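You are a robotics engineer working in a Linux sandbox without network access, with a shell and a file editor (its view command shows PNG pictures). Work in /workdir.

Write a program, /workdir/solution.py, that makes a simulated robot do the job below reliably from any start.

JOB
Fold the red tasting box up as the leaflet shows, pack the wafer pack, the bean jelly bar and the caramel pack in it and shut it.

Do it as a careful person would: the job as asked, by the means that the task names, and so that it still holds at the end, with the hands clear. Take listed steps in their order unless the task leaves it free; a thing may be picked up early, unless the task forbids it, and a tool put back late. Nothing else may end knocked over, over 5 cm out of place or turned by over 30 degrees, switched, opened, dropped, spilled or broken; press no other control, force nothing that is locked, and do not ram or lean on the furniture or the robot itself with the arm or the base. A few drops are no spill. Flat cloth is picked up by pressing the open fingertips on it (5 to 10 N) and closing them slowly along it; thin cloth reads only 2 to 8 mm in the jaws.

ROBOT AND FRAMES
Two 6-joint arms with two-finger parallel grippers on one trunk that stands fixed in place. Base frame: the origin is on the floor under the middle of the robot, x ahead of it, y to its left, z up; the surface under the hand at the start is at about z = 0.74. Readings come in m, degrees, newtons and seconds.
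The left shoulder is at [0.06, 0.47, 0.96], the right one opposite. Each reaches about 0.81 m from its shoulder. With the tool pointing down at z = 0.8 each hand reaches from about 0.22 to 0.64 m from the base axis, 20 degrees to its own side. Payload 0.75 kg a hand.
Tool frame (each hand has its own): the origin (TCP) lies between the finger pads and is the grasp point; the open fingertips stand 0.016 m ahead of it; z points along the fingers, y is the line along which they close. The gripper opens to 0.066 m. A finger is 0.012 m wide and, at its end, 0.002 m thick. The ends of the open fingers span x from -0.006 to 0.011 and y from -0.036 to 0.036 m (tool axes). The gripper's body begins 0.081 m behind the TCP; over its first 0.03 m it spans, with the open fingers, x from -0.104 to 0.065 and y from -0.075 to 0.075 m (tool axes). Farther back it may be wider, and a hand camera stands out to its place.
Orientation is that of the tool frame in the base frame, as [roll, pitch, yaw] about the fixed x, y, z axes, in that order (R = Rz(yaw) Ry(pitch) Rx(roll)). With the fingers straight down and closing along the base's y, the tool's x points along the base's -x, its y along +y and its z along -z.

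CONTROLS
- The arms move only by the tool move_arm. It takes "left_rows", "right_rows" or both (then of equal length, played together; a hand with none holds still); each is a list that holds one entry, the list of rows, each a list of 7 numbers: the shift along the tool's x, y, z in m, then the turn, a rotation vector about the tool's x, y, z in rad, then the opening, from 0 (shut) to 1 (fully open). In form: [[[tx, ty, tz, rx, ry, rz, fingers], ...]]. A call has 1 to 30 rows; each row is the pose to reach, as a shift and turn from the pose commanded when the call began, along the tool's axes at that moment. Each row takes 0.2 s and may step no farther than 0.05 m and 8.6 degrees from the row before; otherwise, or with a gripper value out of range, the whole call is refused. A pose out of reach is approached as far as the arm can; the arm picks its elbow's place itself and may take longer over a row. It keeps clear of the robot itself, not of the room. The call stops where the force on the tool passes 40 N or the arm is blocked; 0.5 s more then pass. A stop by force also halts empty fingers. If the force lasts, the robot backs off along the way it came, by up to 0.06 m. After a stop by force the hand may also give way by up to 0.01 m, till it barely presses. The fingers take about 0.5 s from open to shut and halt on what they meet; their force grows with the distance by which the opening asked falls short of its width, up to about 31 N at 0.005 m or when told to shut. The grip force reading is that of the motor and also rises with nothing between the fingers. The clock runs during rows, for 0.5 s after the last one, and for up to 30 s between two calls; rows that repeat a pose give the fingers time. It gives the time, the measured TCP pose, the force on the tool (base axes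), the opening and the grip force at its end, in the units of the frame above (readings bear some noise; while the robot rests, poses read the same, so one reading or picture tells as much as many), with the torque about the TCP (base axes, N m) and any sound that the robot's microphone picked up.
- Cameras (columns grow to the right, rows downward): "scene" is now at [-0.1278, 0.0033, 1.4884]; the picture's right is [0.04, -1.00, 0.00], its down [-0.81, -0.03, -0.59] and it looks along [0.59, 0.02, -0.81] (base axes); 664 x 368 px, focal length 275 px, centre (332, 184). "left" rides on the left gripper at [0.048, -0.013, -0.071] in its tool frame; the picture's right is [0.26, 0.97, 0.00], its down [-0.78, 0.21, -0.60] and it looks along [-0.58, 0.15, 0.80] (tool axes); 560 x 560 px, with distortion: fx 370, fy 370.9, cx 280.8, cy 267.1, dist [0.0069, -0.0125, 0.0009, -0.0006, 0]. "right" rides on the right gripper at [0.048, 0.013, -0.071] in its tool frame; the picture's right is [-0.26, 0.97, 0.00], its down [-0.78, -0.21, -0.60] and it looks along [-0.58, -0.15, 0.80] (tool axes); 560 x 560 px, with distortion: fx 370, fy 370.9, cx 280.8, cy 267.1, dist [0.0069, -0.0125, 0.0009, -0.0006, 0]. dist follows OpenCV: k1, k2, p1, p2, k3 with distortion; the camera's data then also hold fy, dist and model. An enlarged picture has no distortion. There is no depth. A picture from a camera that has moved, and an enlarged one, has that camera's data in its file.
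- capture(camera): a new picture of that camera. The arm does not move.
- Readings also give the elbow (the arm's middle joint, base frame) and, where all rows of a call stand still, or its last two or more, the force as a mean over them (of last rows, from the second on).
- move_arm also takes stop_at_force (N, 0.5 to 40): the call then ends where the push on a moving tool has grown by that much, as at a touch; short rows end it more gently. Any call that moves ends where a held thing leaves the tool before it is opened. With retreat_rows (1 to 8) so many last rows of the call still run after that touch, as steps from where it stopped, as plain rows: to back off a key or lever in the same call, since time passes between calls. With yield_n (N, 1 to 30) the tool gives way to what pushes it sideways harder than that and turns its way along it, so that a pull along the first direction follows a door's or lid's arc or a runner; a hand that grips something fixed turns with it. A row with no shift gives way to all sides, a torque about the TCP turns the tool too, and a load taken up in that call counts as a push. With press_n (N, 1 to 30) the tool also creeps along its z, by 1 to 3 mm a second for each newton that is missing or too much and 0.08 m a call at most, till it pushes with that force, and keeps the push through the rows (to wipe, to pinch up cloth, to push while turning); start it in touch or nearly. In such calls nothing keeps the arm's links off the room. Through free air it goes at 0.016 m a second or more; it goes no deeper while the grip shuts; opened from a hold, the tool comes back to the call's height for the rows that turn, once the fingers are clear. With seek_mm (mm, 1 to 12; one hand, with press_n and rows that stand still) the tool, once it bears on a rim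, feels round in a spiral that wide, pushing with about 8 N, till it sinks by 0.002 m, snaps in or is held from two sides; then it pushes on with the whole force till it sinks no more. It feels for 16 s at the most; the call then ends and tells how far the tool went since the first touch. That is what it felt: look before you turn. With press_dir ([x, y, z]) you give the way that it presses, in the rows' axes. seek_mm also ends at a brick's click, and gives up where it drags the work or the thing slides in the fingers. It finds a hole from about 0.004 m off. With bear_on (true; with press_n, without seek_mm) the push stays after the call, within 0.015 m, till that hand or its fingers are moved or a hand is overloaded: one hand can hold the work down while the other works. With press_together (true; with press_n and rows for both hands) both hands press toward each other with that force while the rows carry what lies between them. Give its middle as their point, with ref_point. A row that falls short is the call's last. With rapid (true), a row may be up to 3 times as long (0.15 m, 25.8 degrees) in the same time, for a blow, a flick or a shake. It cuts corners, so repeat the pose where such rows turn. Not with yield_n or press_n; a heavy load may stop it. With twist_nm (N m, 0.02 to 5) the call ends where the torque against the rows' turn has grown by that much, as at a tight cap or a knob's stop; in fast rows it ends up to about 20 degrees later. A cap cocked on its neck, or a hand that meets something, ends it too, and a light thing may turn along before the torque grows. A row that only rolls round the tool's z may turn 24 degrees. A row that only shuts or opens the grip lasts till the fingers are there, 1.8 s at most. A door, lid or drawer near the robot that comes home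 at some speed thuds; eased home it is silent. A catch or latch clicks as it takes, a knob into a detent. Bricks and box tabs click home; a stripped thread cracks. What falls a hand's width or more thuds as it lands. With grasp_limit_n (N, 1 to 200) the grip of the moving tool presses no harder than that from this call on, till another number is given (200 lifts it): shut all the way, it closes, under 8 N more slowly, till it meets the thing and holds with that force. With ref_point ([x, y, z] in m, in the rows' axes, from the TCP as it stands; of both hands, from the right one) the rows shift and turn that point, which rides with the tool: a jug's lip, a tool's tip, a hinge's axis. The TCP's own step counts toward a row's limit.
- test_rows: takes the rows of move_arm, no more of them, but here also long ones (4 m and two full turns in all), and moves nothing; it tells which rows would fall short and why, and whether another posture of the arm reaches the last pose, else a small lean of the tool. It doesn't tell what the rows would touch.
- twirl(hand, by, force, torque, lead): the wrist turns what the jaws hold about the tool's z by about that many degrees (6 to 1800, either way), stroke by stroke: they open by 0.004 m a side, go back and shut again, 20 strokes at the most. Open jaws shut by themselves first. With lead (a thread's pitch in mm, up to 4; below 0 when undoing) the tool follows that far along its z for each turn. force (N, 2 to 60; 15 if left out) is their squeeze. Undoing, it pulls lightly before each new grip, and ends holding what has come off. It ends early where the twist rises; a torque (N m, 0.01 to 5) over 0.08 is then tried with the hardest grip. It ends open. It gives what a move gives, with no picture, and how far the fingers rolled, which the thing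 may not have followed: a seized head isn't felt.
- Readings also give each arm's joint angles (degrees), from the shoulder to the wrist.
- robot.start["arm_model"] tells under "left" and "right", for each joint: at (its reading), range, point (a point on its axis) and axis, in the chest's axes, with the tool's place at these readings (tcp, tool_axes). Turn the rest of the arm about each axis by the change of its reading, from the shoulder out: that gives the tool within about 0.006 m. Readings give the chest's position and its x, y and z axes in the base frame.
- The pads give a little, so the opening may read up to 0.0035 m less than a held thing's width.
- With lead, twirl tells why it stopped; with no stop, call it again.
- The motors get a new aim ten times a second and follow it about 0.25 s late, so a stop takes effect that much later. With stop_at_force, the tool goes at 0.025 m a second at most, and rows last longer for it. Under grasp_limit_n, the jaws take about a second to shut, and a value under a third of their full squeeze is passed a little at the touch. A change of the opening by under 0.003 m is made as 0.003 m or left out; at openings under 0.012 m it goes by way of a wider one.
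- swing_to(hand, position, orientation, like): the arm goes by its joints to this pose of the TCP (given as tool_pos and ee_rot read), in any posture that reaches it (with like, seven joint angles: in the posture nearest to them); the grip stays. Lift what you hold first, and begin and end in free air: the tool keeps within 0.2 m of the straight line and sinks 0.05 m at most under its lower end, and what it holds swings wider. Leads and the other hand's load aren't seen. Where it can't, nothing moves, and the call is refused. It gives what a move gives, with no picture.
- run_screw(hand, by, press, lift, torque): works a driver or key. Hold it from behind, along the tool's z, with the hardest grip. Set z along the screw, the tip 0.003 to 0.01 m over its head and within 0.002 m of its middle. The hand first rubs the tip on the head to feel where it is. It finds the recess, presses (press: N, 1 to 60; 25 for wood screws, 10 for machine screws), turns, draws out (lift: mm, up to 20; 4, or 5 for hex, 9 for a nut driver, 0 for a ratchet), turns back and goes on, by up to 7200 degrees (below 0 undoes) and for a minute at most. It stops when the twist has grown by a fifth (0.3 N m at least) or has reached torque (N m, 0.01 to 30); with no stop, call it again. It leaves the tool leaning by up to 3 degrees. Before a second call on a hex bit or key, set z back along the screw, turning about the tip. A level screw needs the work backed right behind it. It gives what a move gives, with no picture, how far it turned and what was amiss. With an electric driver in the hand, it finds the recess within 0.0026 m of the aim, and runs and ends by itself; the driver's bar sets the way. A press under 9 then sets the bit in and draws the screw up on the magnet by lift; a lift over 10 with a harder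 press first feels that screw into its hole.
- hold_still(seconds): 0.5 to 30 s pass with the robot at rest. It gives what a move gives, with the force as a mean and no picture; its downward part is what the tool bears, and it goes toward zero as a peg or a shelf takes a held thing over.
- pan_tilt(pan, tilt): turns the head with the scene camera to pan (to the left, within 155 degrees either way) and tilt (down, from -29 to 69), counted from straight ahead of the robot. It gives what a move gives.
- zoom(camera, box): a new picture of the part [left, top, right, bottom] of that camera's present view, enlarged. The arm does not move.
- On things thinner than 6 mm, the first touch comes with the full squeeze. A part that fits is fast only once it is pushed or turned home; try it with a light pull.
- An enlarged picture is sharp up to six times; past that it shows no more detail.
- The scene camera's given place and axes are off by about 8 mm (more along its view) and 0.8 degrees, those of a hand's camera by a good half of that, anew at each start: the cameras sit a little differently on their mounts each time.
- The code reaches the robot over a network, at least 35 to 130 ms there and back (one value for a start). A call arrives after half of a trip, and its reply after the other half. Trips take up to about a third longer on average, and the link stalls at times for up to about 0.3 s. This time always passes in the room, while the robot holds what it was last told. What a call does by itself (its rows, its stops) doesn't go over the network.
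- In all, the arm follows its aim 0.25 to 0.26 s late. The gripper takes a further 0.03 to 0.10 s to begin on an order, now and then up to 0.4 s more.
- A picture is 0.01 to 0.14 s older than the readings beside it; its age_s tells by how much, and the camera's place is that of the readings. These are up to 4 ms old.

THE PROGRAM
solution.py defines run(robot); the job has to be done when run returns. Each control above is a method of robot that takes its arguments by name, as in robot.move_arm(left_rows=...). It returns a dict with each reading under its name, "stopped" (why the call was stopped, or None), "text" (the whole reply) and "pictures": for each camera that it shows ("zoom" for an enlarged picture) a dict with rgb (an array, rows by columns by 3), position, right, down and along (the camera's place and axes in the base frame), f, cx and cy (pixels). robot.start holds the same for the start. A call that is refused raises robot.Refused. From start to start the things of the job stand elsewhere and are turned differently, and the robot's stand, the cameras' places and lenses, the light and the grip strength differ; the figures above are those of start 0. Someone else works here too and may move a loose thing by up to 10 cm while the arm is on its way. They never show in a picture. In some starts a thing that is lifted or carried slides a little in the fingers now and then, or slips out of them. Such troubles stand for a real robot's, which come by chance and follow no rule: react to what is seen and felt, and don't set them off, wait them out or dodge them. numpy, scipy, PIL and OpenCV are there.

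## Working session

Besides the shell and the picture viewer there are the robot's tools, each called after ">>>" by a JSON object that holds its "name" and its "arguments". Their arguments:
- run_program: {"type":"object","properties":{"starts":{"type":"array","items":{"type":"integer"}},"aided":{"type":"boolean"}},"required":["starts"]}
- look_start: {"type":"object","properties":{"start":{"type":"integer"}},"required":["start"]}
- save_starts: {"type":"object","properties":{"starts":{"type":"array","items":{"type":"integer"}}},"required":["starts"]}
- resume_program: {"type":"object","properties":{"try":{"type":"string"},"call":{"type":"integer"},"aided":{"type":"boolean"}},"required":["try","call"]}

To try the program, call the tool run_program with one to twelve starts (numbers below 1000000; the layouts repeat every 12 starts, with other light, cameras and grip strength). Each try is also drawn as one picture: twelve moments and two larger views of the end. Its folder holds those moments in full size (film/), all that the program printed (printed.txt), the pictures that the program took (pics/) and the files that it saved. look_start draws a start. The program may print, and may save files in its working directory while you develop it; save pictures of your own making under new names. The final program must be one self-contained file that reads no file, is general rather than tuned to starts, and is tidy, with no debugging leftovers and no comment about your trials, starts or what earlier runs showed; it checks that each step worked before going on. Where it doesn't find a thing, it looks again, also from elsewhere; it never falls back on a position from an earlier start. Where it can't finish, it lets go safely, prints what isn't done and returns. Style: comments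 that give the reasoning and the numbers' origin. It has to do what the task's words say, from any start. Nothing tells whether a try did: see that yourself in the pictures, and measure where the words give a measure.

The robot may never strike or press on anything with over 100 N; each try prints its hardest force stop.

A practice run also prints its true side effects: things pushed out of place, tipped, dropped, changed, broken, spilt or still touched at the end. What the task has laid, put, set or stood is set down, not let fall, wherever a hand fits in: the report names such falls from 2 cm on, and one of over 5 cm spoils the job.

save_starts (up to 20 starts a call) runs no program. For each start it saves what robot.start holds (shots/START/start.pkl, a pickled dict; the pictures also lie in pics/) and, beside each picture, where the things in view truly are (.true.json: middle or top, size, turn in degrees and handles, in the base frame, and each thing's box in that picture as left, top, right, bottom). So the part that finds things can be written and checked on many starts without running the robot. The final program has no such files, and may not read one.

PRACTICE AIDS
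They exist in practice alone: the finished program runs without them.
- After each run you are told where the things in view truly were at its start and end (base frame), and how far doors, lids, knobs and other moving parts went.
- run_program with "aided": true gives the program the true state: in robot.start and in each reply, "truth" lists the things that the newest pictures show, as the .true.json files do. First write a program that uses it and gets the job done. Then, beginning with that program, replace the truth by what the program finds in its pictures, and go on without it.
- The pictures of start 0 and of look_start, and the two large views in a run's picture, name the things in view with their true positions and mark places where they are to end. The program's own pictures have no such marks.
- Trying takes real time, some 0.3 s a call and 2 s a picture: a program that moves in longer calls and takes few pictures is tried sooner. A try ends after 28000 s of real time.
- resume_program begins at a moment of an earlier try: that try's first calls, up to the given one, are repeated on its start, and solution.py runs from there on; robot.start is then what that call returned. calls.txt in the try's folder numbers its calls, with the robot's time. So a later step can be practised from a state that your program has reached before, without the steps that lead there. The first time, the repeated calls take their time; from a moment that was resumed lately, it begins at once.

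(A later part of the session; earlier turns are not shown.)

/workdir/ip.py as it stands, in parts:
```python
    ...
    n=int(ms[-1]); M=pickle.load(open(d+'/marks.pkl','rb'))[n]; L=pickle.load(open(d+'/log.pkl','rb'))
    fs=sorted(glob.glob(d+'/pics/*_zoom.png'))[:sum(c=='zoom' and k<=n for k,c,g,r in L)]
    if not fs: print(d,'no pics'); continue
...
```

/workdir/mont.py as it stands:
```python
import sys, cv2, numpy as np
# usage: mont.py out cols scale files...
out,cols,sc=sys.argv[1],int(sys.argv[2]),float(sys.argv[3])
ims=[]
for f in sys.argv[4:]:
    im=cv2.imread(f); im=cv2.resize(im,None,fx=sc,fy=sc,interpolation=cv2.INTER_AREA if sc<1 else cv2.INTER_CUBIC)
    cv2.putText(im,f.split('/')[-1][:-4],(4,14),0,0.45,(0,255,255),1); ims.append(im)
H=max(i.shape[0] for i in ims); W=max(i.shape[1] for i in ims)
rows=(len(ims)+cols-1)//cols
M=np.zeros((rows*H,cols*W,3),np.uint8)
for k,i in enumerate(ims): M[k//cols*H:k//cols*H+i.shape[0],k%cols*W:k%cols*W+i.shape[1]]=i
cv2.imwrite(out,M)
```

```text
truly, at the start (base frame, m): red tasting box middle [0.407, -0.027, 0.741], turned -1.0 degrees; wafer pack middle [0.614, -0.233, 0.75], turned -3.0 degrees; red tasting box inside top [0.407, -0.025, 0.743], turned -1.0 degrees; bean jelly bar middle [0.329, -0.254, 0.75], turned -39.0 degrees; caramel pack middle [0.553, 0.384, 0.749], turned 27.0 degrees; red tasting box inner wall middle [0.405, -0.189, 0.741], turned to 0.0 degrees (shut 90.0, open 0.0); red tasting box wall top middle [0.405, -0.161, 0.741], turned to -0.0 degrees (shut 90.0, open 0.0); red tasting box front wall middle [0.406, -0.133, 0.741], turned to -0.0 degrees (shut 90.0, open 0.0); red tasting box right front ear middle [0.522, -0.136, 0.741], turned to -0.0 degrees (shut 90.0, open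 0.0); red tasting box left front ear middle [0.29, -0.133, 0.741], turned to -0.0 degrees (shut 90.0, open 0.0); red tasting box left back ear middle [0.292, 0.08, 0.741], turned to 0.0 degrees (shut 90.0, open 0.0); clear cover middle [0.52, -0.47, 0.775], turned -90.0 degrees; short divider middle [0.379, -0.47, 0.762], turned -90.0 degrees; red tasting box left lid wing middle [0.304, 0.185, 0.741], turned to 0.0 degrees (shut 90.0, open 0.0); red tasting box left side middle [0.291, -0.026, 0.741], turned to 0.0 degrees (shut 90.0, open 0.0); short divider middle [0.343, -0.47, 0.762], turned -90.0 degrees
truly, at the end (base frame, m): red tasting box middle [0.377, 0.009, 0.741], turned 0.0 degrees; red tasting box inside top [0.377, 0.011, 0.743], turned 0.0 degrees; bean jelly bar middle [0.372, 0.015, 0.753], turned 92.0 degrees; short divider middle [0.307, -0.47, 0.762], turned -90.0 degrees; short divider middle [0.343, -0.47, 0.762], turned -90.0 degrees; short divider middle [0.379, -0.47, 0.762], turned -90.0 degrees; short divider stand middle [0.343, -0.47, 0.748], turned -90.0 degrees; clear cover middle [0.52, -0.47, 0.775], turned -90.0 degrees; long divider middle [0.317, -0.76, 0.762], turned -90.0 degrees; long divider middle [0.353, -0.76, 0.762], turned -90.0 degrees; long divider stand middle [0.335, -0.76, 0.748], turned -90.0 degrees; red tasting box wall top middle [0.377, -0.069, 0.791], turned to 80.2 degrees (shut 90.0, open 0.0); red tasting box left back ear middle [0.312, 0.087, 0.766], turned to 89.6 degrees (shut 90.0, open 0.0); red tasting box left front ear middle [0.315, -0.069, 0.766], turned to 89.6 degrees (shut 90.0, open 0.0); wooden gift tray middle [0.5, -0.76, 0.757], turned -90.0 degrees; red tasting box back wall middle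 [0.376, 0.091, 0.766], turned to 90.0 degrees (shut 90.0, open 0.0)
truly, parts that move: red tasting box inner wall turns from 90 (shut) to 0 (open) degrees: 0 at the start, -0.1 to 109.7 on the way, 98.8 at the end; red tasting box wall top turns from 90 (shut) to 0 (open) degrees: -0 at the start, -0.1 to 97.3 on the way, 80.2 at the end; red tasting box front wall turns from 90 (shut) to 0 (open) degrees: -0 at the start, -0 to 90.5 on the way, 89.5 at the end; red tasting box right front ear turns from 90 (shut) to 0 (open) degrees: -0 at the start, -27.9 to 147.1 on the way, 89.6 at the end; red tasting box left front ear turns from 90 (shut) to 0 (open) degrees: -0 at the start, -36.7 to 146.3 on the way, 89.6 at the end; red tasting box left back ear turns from 90 (shut) to 0 (open) degrees: 0 at the start, -36.6 to 146.3 on the way, 89.6 at the end; red tasting box left lid wing turns from 90 (shut) to 0 (open) degrees: 0 at the start, 0 to 155.6 on the way, 89.9 at the end; red tasting box left side turns from 90 (shut) to 0 (open) degrees: 0 at the start, 0 to 148.7 on the way, 89.5 at the end
put_in: the wafer pack has been moved; looking again
The box is folded, packed and shut.

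start 422: the program ran to its end; ended at 1031 s after 534 calls; force stops 0; side effects: none; picture: runs/087_start422/film.png
truly, at the start (base frame, m): red tasting box middle [0.452, 0.098, 0.741], turned 0.0 degrees; wafer pack middle [0.537, -0.266, 0.75], turned 5.0 degrees; red tasting box inside top [0.452, 0.1, 0.743], turned 0.0 degrees; bean jelly bar middle [0.379, -0.227, 0.75], turned -17.0 degrees; caramel pack middle [0.451, 0.53, 0.749], turned 34.0 degrees; red tasting box left back ear middle [0.336, 0.204, 0.741], turned to 0.0 degrees (shut 90.0, open 0.0); red tasting box back wall middle [0.452, 0.205, 0.741], turned to -0.0 degrees (shut 90.0, open 0.0); red tasting box left side middle [0.336, 0.098, 0.741], turned to 0.0 degrees (shut 90.0, open 0.0); red tasting box left lid wing middle [0.346, 0.309, 0.741], turned to 0.0 degrees (shut 90.0, open 0.0); red tasting box lid middle [0.451, 0.306, 0.741], turned to 0.0 degrees (shut 90.0, open 0.0); red tasting box right back ear middle [0.568, 0.204, 0.741], turned to 0.0 degrees (shut 90.0, open 0.0); red tasting box left front ear middle [0.336, -0.009, 0.741], turned to -0.0 degrees (shut 90.0, open 0.0); red tasting box lid flap middle [0.451, 0.402, 0.741], turned to 0.0 degrees (shut 90.0, open 0.0); red tasting box right lid wing middle [0.557, 0.309, 0.741], turned to 0.0 degrees (shut 90.0, open 0.0); red tasting box front wall middle [0.452, -0.008, 0.741], turned to -0.0 degrees (shut 90.0, open 0.0); red tasting box right side middle [0.568, 0.099, 0.741], turned to 0.0 degrees (shut 90.0, open 0.0)
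truly, at the end (base frame, m): red tasting box middle [0.389, 0.012, 0.741], turned 1.0 degrees; caramel pack middle [0.434, 0.017, 0.752], turned -89.0 degrees; short divider middle [0.307, -0.47, 0.762], turned -90.0 degrees; short divider middle [0.343, -0.47, 0.762], turned -90.0 degrees; short divider middle [0.379, -0.47, 0.762], turned -90.0 degrees; short divider stand middle [0.343, -0.47, 0.748], turned -90.0 degrees; clear cover middle [0.52, -0.47, 0.775], turned -90.0 degrees; long divider middle [0.317, -0.76, 0.762], turned -90.0 degrees; long divider middle [0.353, -0.76, 0.762], turned -90.0 degrees; long divider stand middle [0.335, -0.76, 0.748], turned -90.0 degrees; wooden gift tray middle [0.5, -0.76, 0.757], turned -90.0 degrees; red tasting box wall top middle [0.39, -0.067, 0.791], turned to 80.4 degrees (shut 90.0, open 0.0); red tasting box left back ear middle [0.323, 0.089, 0.766], turned to 89.4 degrees (shut 90.0, open 0.0)
truly, parts that move: red tasting box left back ear turns from 90 (shut) to 0 (open) degrees: 0 at the start, -38.9 to 147.5 on the way, 89.4 at the end; red tasting box back wall turns from 90 (shut) to 0 (open) degrees: -0 at the start, -2.7 to 90.5 on the way, 87.6 at the end; red tasting box left side turns from 90 (shut) to 0 (open) degrees: 0 at the start, 0 to 149.2 on the way, 89.7 at the end; red tasting box left lid wing turns from 90 (shut) to 0 (open) degrees: 0 at the start, 0 to 157.6 on the way, 89.7 at the end; red tasting box lid turns from 90 (shut) to 0 (open) degrees: 0 at the start, -2.7 to 94.9 on the way, 94.9 at the end; red tasting box right back ear turns from 90 (shut) to 0 (open) degrees: 0 at the start, -30.1 to 146.2 on the way, 89.4 at the end; red tasting box left front ear turns from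 90 (shut) to 0 (open) degrees: -0 at the start, -38.9 to 145.4 on the way, 89.6 at the end; red tasting box lid flap turns from 90 (shut) to 0 (open) degrees: 0 at the start, -9.1 to 127.8 on the way, 84.9 at the end
The box is folded, packed and shut.

start 423: the program ran to its end; ended at 1038 s after 551 calls; force stops 0; side effects: none; picture: runs/087_start423/film.png
truly, at the start (base frame, m): red tasting box middle [0.426, 0.019, 0.741], turned 23.0 degrees; wafer pack middle [0.552, -0.27, 0.75], turned 4.0 degrees; red tasting box inside top [0.426, 0.021, 0.743], turned 23.0 degrees; bean jelly bar middle [0.394, -0.242, 0.75], turned -25.0 degrees; caramel pack middle [0.487, 0.396, 0.749], turned -10.0 degrees; red tasting box left front ear middle [0.36, -0.125, 0.741], turned to -0.0 degrees (shut 90.0, open 0.0); red tasting box left side middle [0.319, -0.025, 0.741], turned to 0.0 degrees (shut 90.0, open 0.0); red tasting box front wall middle [0.467, -0.079, 0.741], turned to -0.0 degrees (shut 90.0, open 0.0); red tasting box wall top middle [0.478, -0.105, 0.741], turned to -0.0 degrees (shut 90.0, open 0.0); red tasting box inner wall middle [0.488, -0.13, 0.741], turned to -0.0 degrees (shut 90.0, open 0.0); red tasting box left back ear middle [0.279, 0.072, 0.741], turned to 0.0 degrees (shut 90.0, open 0.0); red tasting box left lid wing middle [0.248, 0.173, 0.741], turned to 0.0 degrees (shut 90.0, open 0.0); red tasting box back wall middle [0.386, 0.117, 0.741], turned to -0.0 degrees (shut 90.0, open 0.0); red tasting box lid middle [0.347, 0.21, 0.741], turned to -0.0 degrees (shut 90.0, open 0.0); red tasting box right front ear middle [0.575, -0.036, 0.741], turned to -0.0 degrees (shut 90.0, open 0.0); red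 tasting box right side middle [0.534, 0.064, 0.741], turned to 0.0 degrees (shut 90.0, open 0.0)
truly, at the end (base frame, m): red tasting box middle [0.382, 0.011, 0.741], turned 0.0 degrees; wafer pack middle [0.33, 0.012, 0.753], turned 90.0 degrees; red tasting box inside top [0.382, 0.012, 0.743], turned 0.0 degrees; bean jelly bar middle [0.377, 0.015, 0.753], turned 91.0 degrees; short divider middle [0.307, -0.47, 0.762], turned -90.0 degrees; short divider middle [0.343, -0.47, 0.762], turned -90.0 degrees; short divider middle [0.379, -0.47, 0.762], turned -90.0 degrees; short divider stand middle [0.343, -0.47, 0.748], turned -90.0 degrees; clear cover middle [0.52, -0.47, 0.775], turned -90.0 degrees; long divider middle [0.317, -0.76, 0.762], turned -90.0 degrees; long divider middle [0.353, -0.76, 0.762], turned -90.0 degrees; long divider stand middle [0.335, -0.76, 0.748], turned -90.0 degrees; red tasting box wall top middle [0.382, -0.068, 0.791], turned to 80.5 degrees (shut 90.0, open 0.0); wooden gift tray middle [0.5, -0.76, 0.757], turned -90.0 degrees; red tasting box left back ear middle [0.318, 0.089, 0.766], turned to 89.4 degrees (shut 90.0, open 0.0)
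truly, parts that move: red tasting box left front ear turns from 90 (shut) to 0 (open) degrees: -0 at the start, -32.2 to 147 on the way, 89.6 at the end; red tasting box left side turns from 90 (shut) to 0 (open) degrees: 0 at the start, 0 to 147.7 on the way, 89.8 at the end; red tasting box front wall turns from 90 (shut) to 0 (open) degrees: -0 at the start, -0 to 90.5 on the way, 89.5 at the end; red tasting box wall top turns from 90 (shut) to 0 (open) degrees: -0 at the start, -0.1 to 97.6 on the way, 80.5 at the end; red tasting box inner wall turns from 90 (shut) to 0 (open) degrees: -0 at the start, -0 to 109.6 on the way, 98.6 at the end; red tasting box left back ear turns from 90 (shut) to 0 (open) degrees: 0 at the start, -32.2 to 147.3 on the way, 89.4 at the end; red tasting box left lid wing turns from 90 (shut) to 0 (open) degrees: 0 at the start, -0.5 to 155.5 on the way, 89.1 at the end; red tasting box back wall turns from 90 (shut) to 0 (open) degrees: -0 at the start, -1.9 to 90.5 on the way, 87.6 at the end
put_in: the wafer pack has been moved; looking again
The box is folded, packed and shut.
```

```bash
cd /workdir; python3 - <<'E'
import glob,cv2,numpy as np,os
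def mont(files,labels,out,cols,w=400,h=224):
    rows=(len(files)+cols-1)//cols
    M=np.zeros((rows*h,cols*w,3),np.uint8)
    for k,(f,l) in enumerate(zip(files,labels)):
        im=cv2.imread(f); s=min(w/im.shape[1],h/im.shape[0]); im=cv2.resize(im,None,fx=s,fy=s,interpolation=cv2.INTER_AREA)
        im=im[:h,:w]
        cv2.putText(im,l,(4,16),0,0.55,(0,255,255),2)
        M[k//cols*h:k//cols*h+im.shape[0],k%cols*w:k%cols*w+im.shape[1]]=im
    cv2.imwrite(out,M)
ds=sorted(glob.glob('runs/087_start*'))
last=[];prev=[];lab=[];lab2=[]
for d in ds:
    z=sorted(glob.glob(d+'/pics/*_zoom.png'))
    last.append(z[-1]);prev.append(z[-2]);lab.append(d[-3:]+' '+os.path.basename(z[-1])[:3]);lab2.append(d[-3:]+' '+os.path.basename(z[-2])[:3])
mont(prev+last,lab2+lab,'/tmp/both087.png',4)
E
grep -n -i "left the tool" runs/087_start419/calls.txt | cut -c1-300; ls runs/087_start419/pics | grep png | tail -32 | tr '\n' ' '; tail -110 runs/087_start419/calls.txt | cut -c1-160 | head -90
```

```text
471_zoom.png 476_zoom.png 487_zoom.png 491_zoom.png 506_zoom.png 507_zoom.png 508_zoom.png 509_zoom.png 512_zoom.png 522_zoom.png 523_zoom.png 526_right.png 528_right.png 530_right.png 533_zoom.png 536_zoom.png 542_zoom.png 549_zoom.png 550_zoom.png 551_zoom.png 552_zoom.png 555_zoom.png 562_zoom.png 569_zoom.png 570_zoom.png 571_zoom.png 572_zoom.png 575_zoom.png 582_zoom.png 589_zoom.png 594_zoom.png 617_zoom.png 454 858.4 s move_arm
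455 861.1 s swing_to
456 861.2 s zoom
457 864.5 s zoom
458 864.6 s zoom
459 864.7 s zoom
460 866.4 s swing_to
461 868.0 s move_arm
462 868.0 s zoom
463 868.8 s move_arm
464 869.6 s move_arm
465 872.3 s move_arm
466 875.2 s move_arm
467 876.2 s move_arm
468 877.2 s move_arm
469 878.9 s move_arm
470 880.6 s swing_to
471 880.7 s zoom
472 881.1 s zoom
473 882.8 s swing_to
474 884.8 s move_arm
475 884.8 s capture
476 886.0 s move_arm
477 886.1 s capture
478 887.7 s move_arm
479 887.7 s capture
480 888.8 s move_arm
481 890.6 s swing_to
482 890.8 s zoom
483 892.6 s swing_to
484 894.1 s move_arm
485 894.2 s zoom
486 895.1 s move_arm
487 895.8 s move_arm
488 898.0 s move_arm
489 899.4 s move_arm
490 904.8 s move_arm
491 904.8 s zoom
492 907.4 s move_arm
493 908.8 s move_arm
494 909.8 s move_arm
495 911.7 s move_arm
496 913.5 s move_arm
497 915.8 s swing_to
498 915.9 s zoom
499 916.2 s zoom
500 916.2 s zoom
501 916.3 s zoom
502 917.9 s swing_to
503 919.5 s move_arm
504 919.5 s zoom
505 920.3 s move_arm
506 921.3 s move_arm
507 923.4 s move_arm
508 925.3 s move_arm
509 929.5 s move_arm
510 929.6 s zoom
511 932.2 s move_arm
512 934.4 s move_arm
513 935.3 s move_arm
514 937.3 s move_arm
515 939.1 s move_arm
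516 941.7 s swing_to
517 941.7 s zoom
518 942.2 s zoom
519 942.3 s zoom
520 942.4 s zoom
521 943.7 s swing_to
522 945.5 s move_arm
523 945.6 s zoom
524 946.4 s move_arm
525 947.1 s move_arm
526 950.0 s move_arm
527 951.4 s move_arm
528 958.0 s move_arm
529 959.1 s move_arm
530 959.2 s zoom
531 961.4 s move_arm
532 963.0 s move_arm
533 964.1 s move_arm
534 966.1 s move_arm
535 967.9 s move_arm
536 970.5 s swing_to
537 970.5 s zoom
538 972.6 s swing_to
539 974.5 s swing_to
540 976.4 s move_arm
541 976.5 s zoom
542 977.7 s move_arm
543 983.9 s move_arm
```

View /tmp/both087.png

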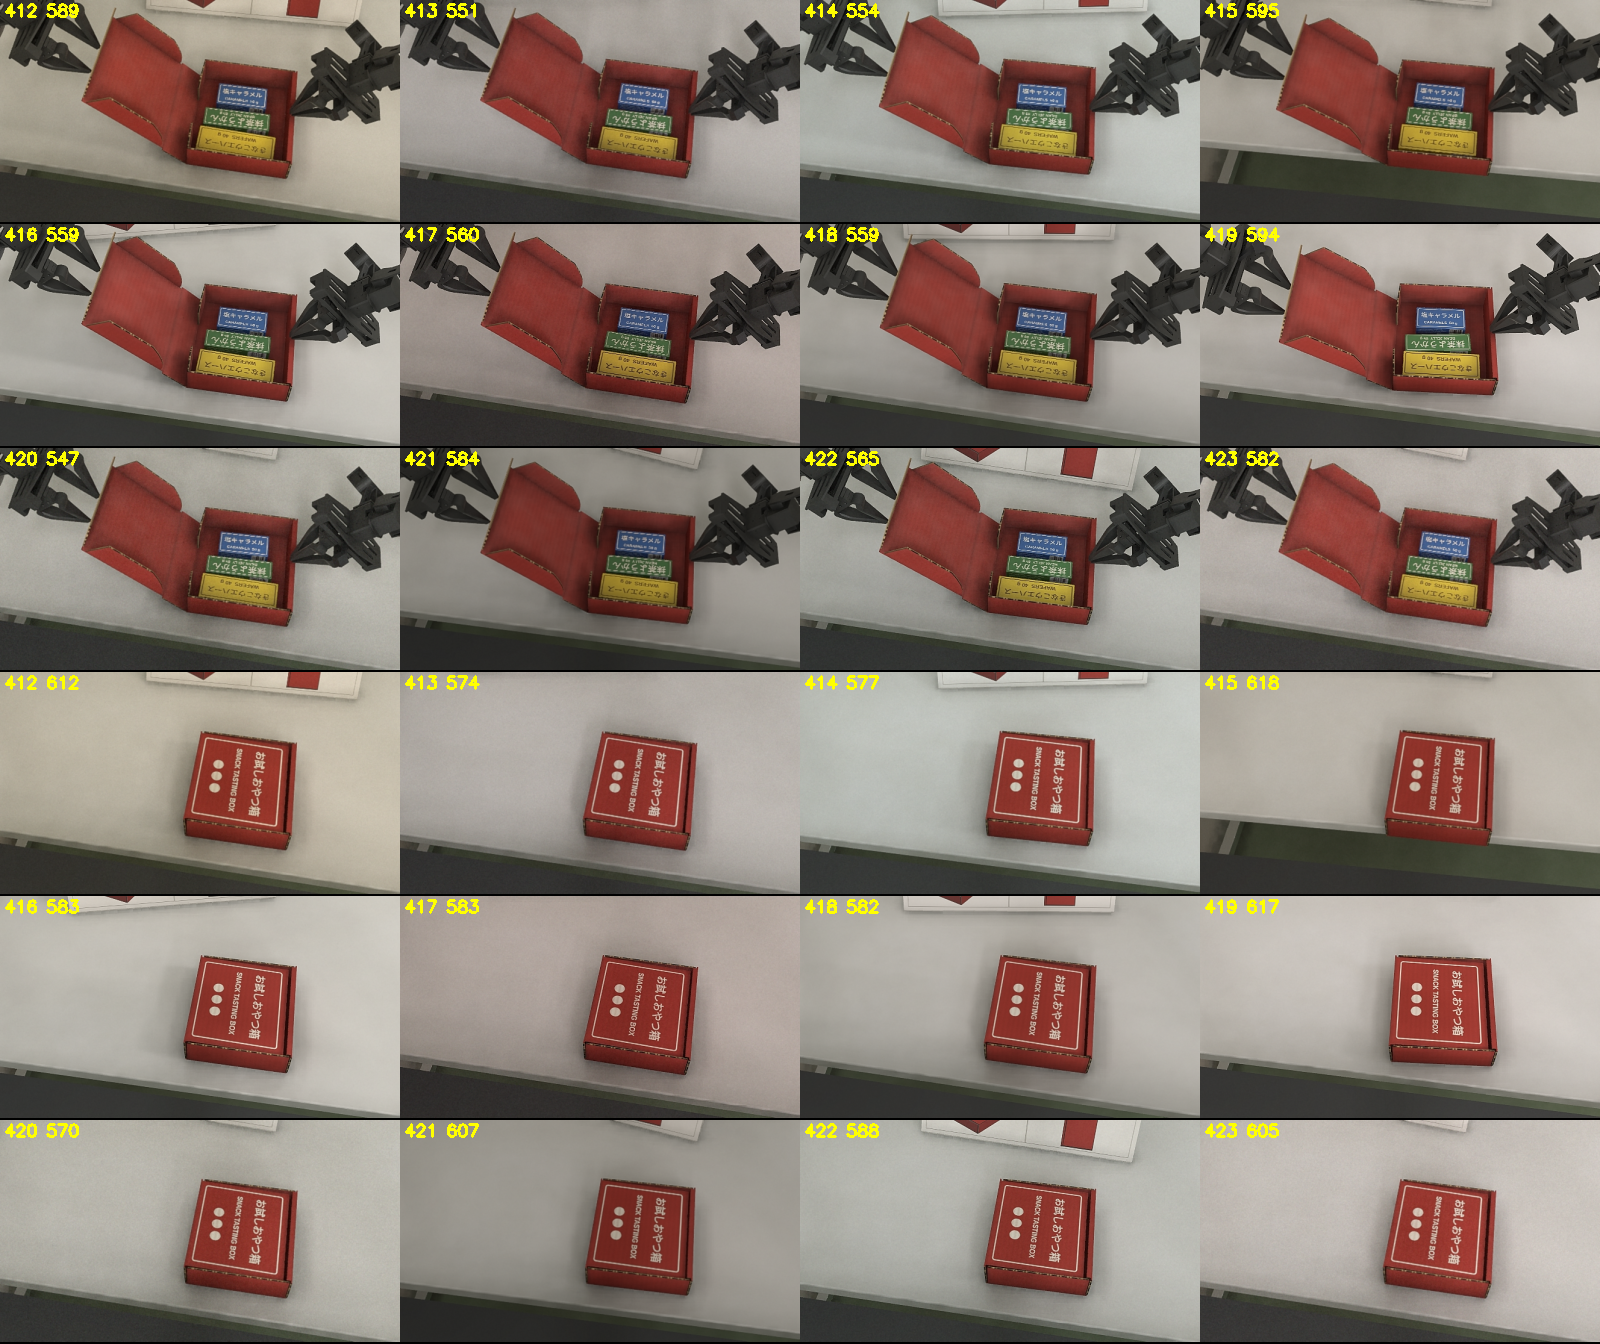

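```bash
cd /workdir; d=runs/087_start419/pics; python3 mont.py /tmp/slip419.png 3 0.6 $d/509_zoom.png $d/512_zoom.png $d/522_zoom.png $d/523_zoom.png $d/536_zoom.png $d/549_zoom.png; md5sum solution.py runs/087_start419/solution.py runs/086_start300/solution.py; grep -nE "open\(|truth|imwrite|pickle|np\.load|start [0-9]" solution.py | head
```

```text
38e9f7f037657d0ae104ad9c58912113  solution.py
38e9f7f037657d0ae104ad9c58912113  runs/087_start419/solution.py
38e9f7f037657d0ae104ad9c58912113  runs/086_start300/solution.py
```

View /tmp/slip419.png

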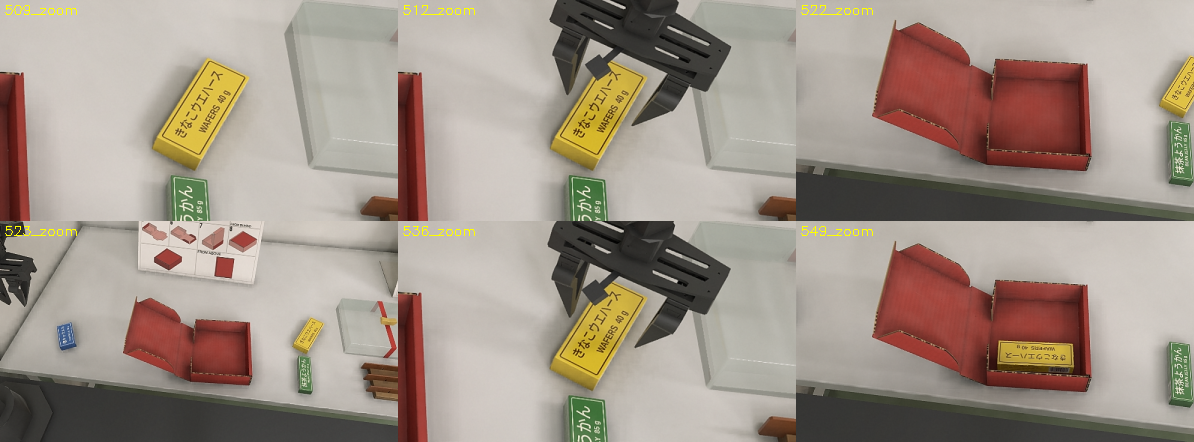

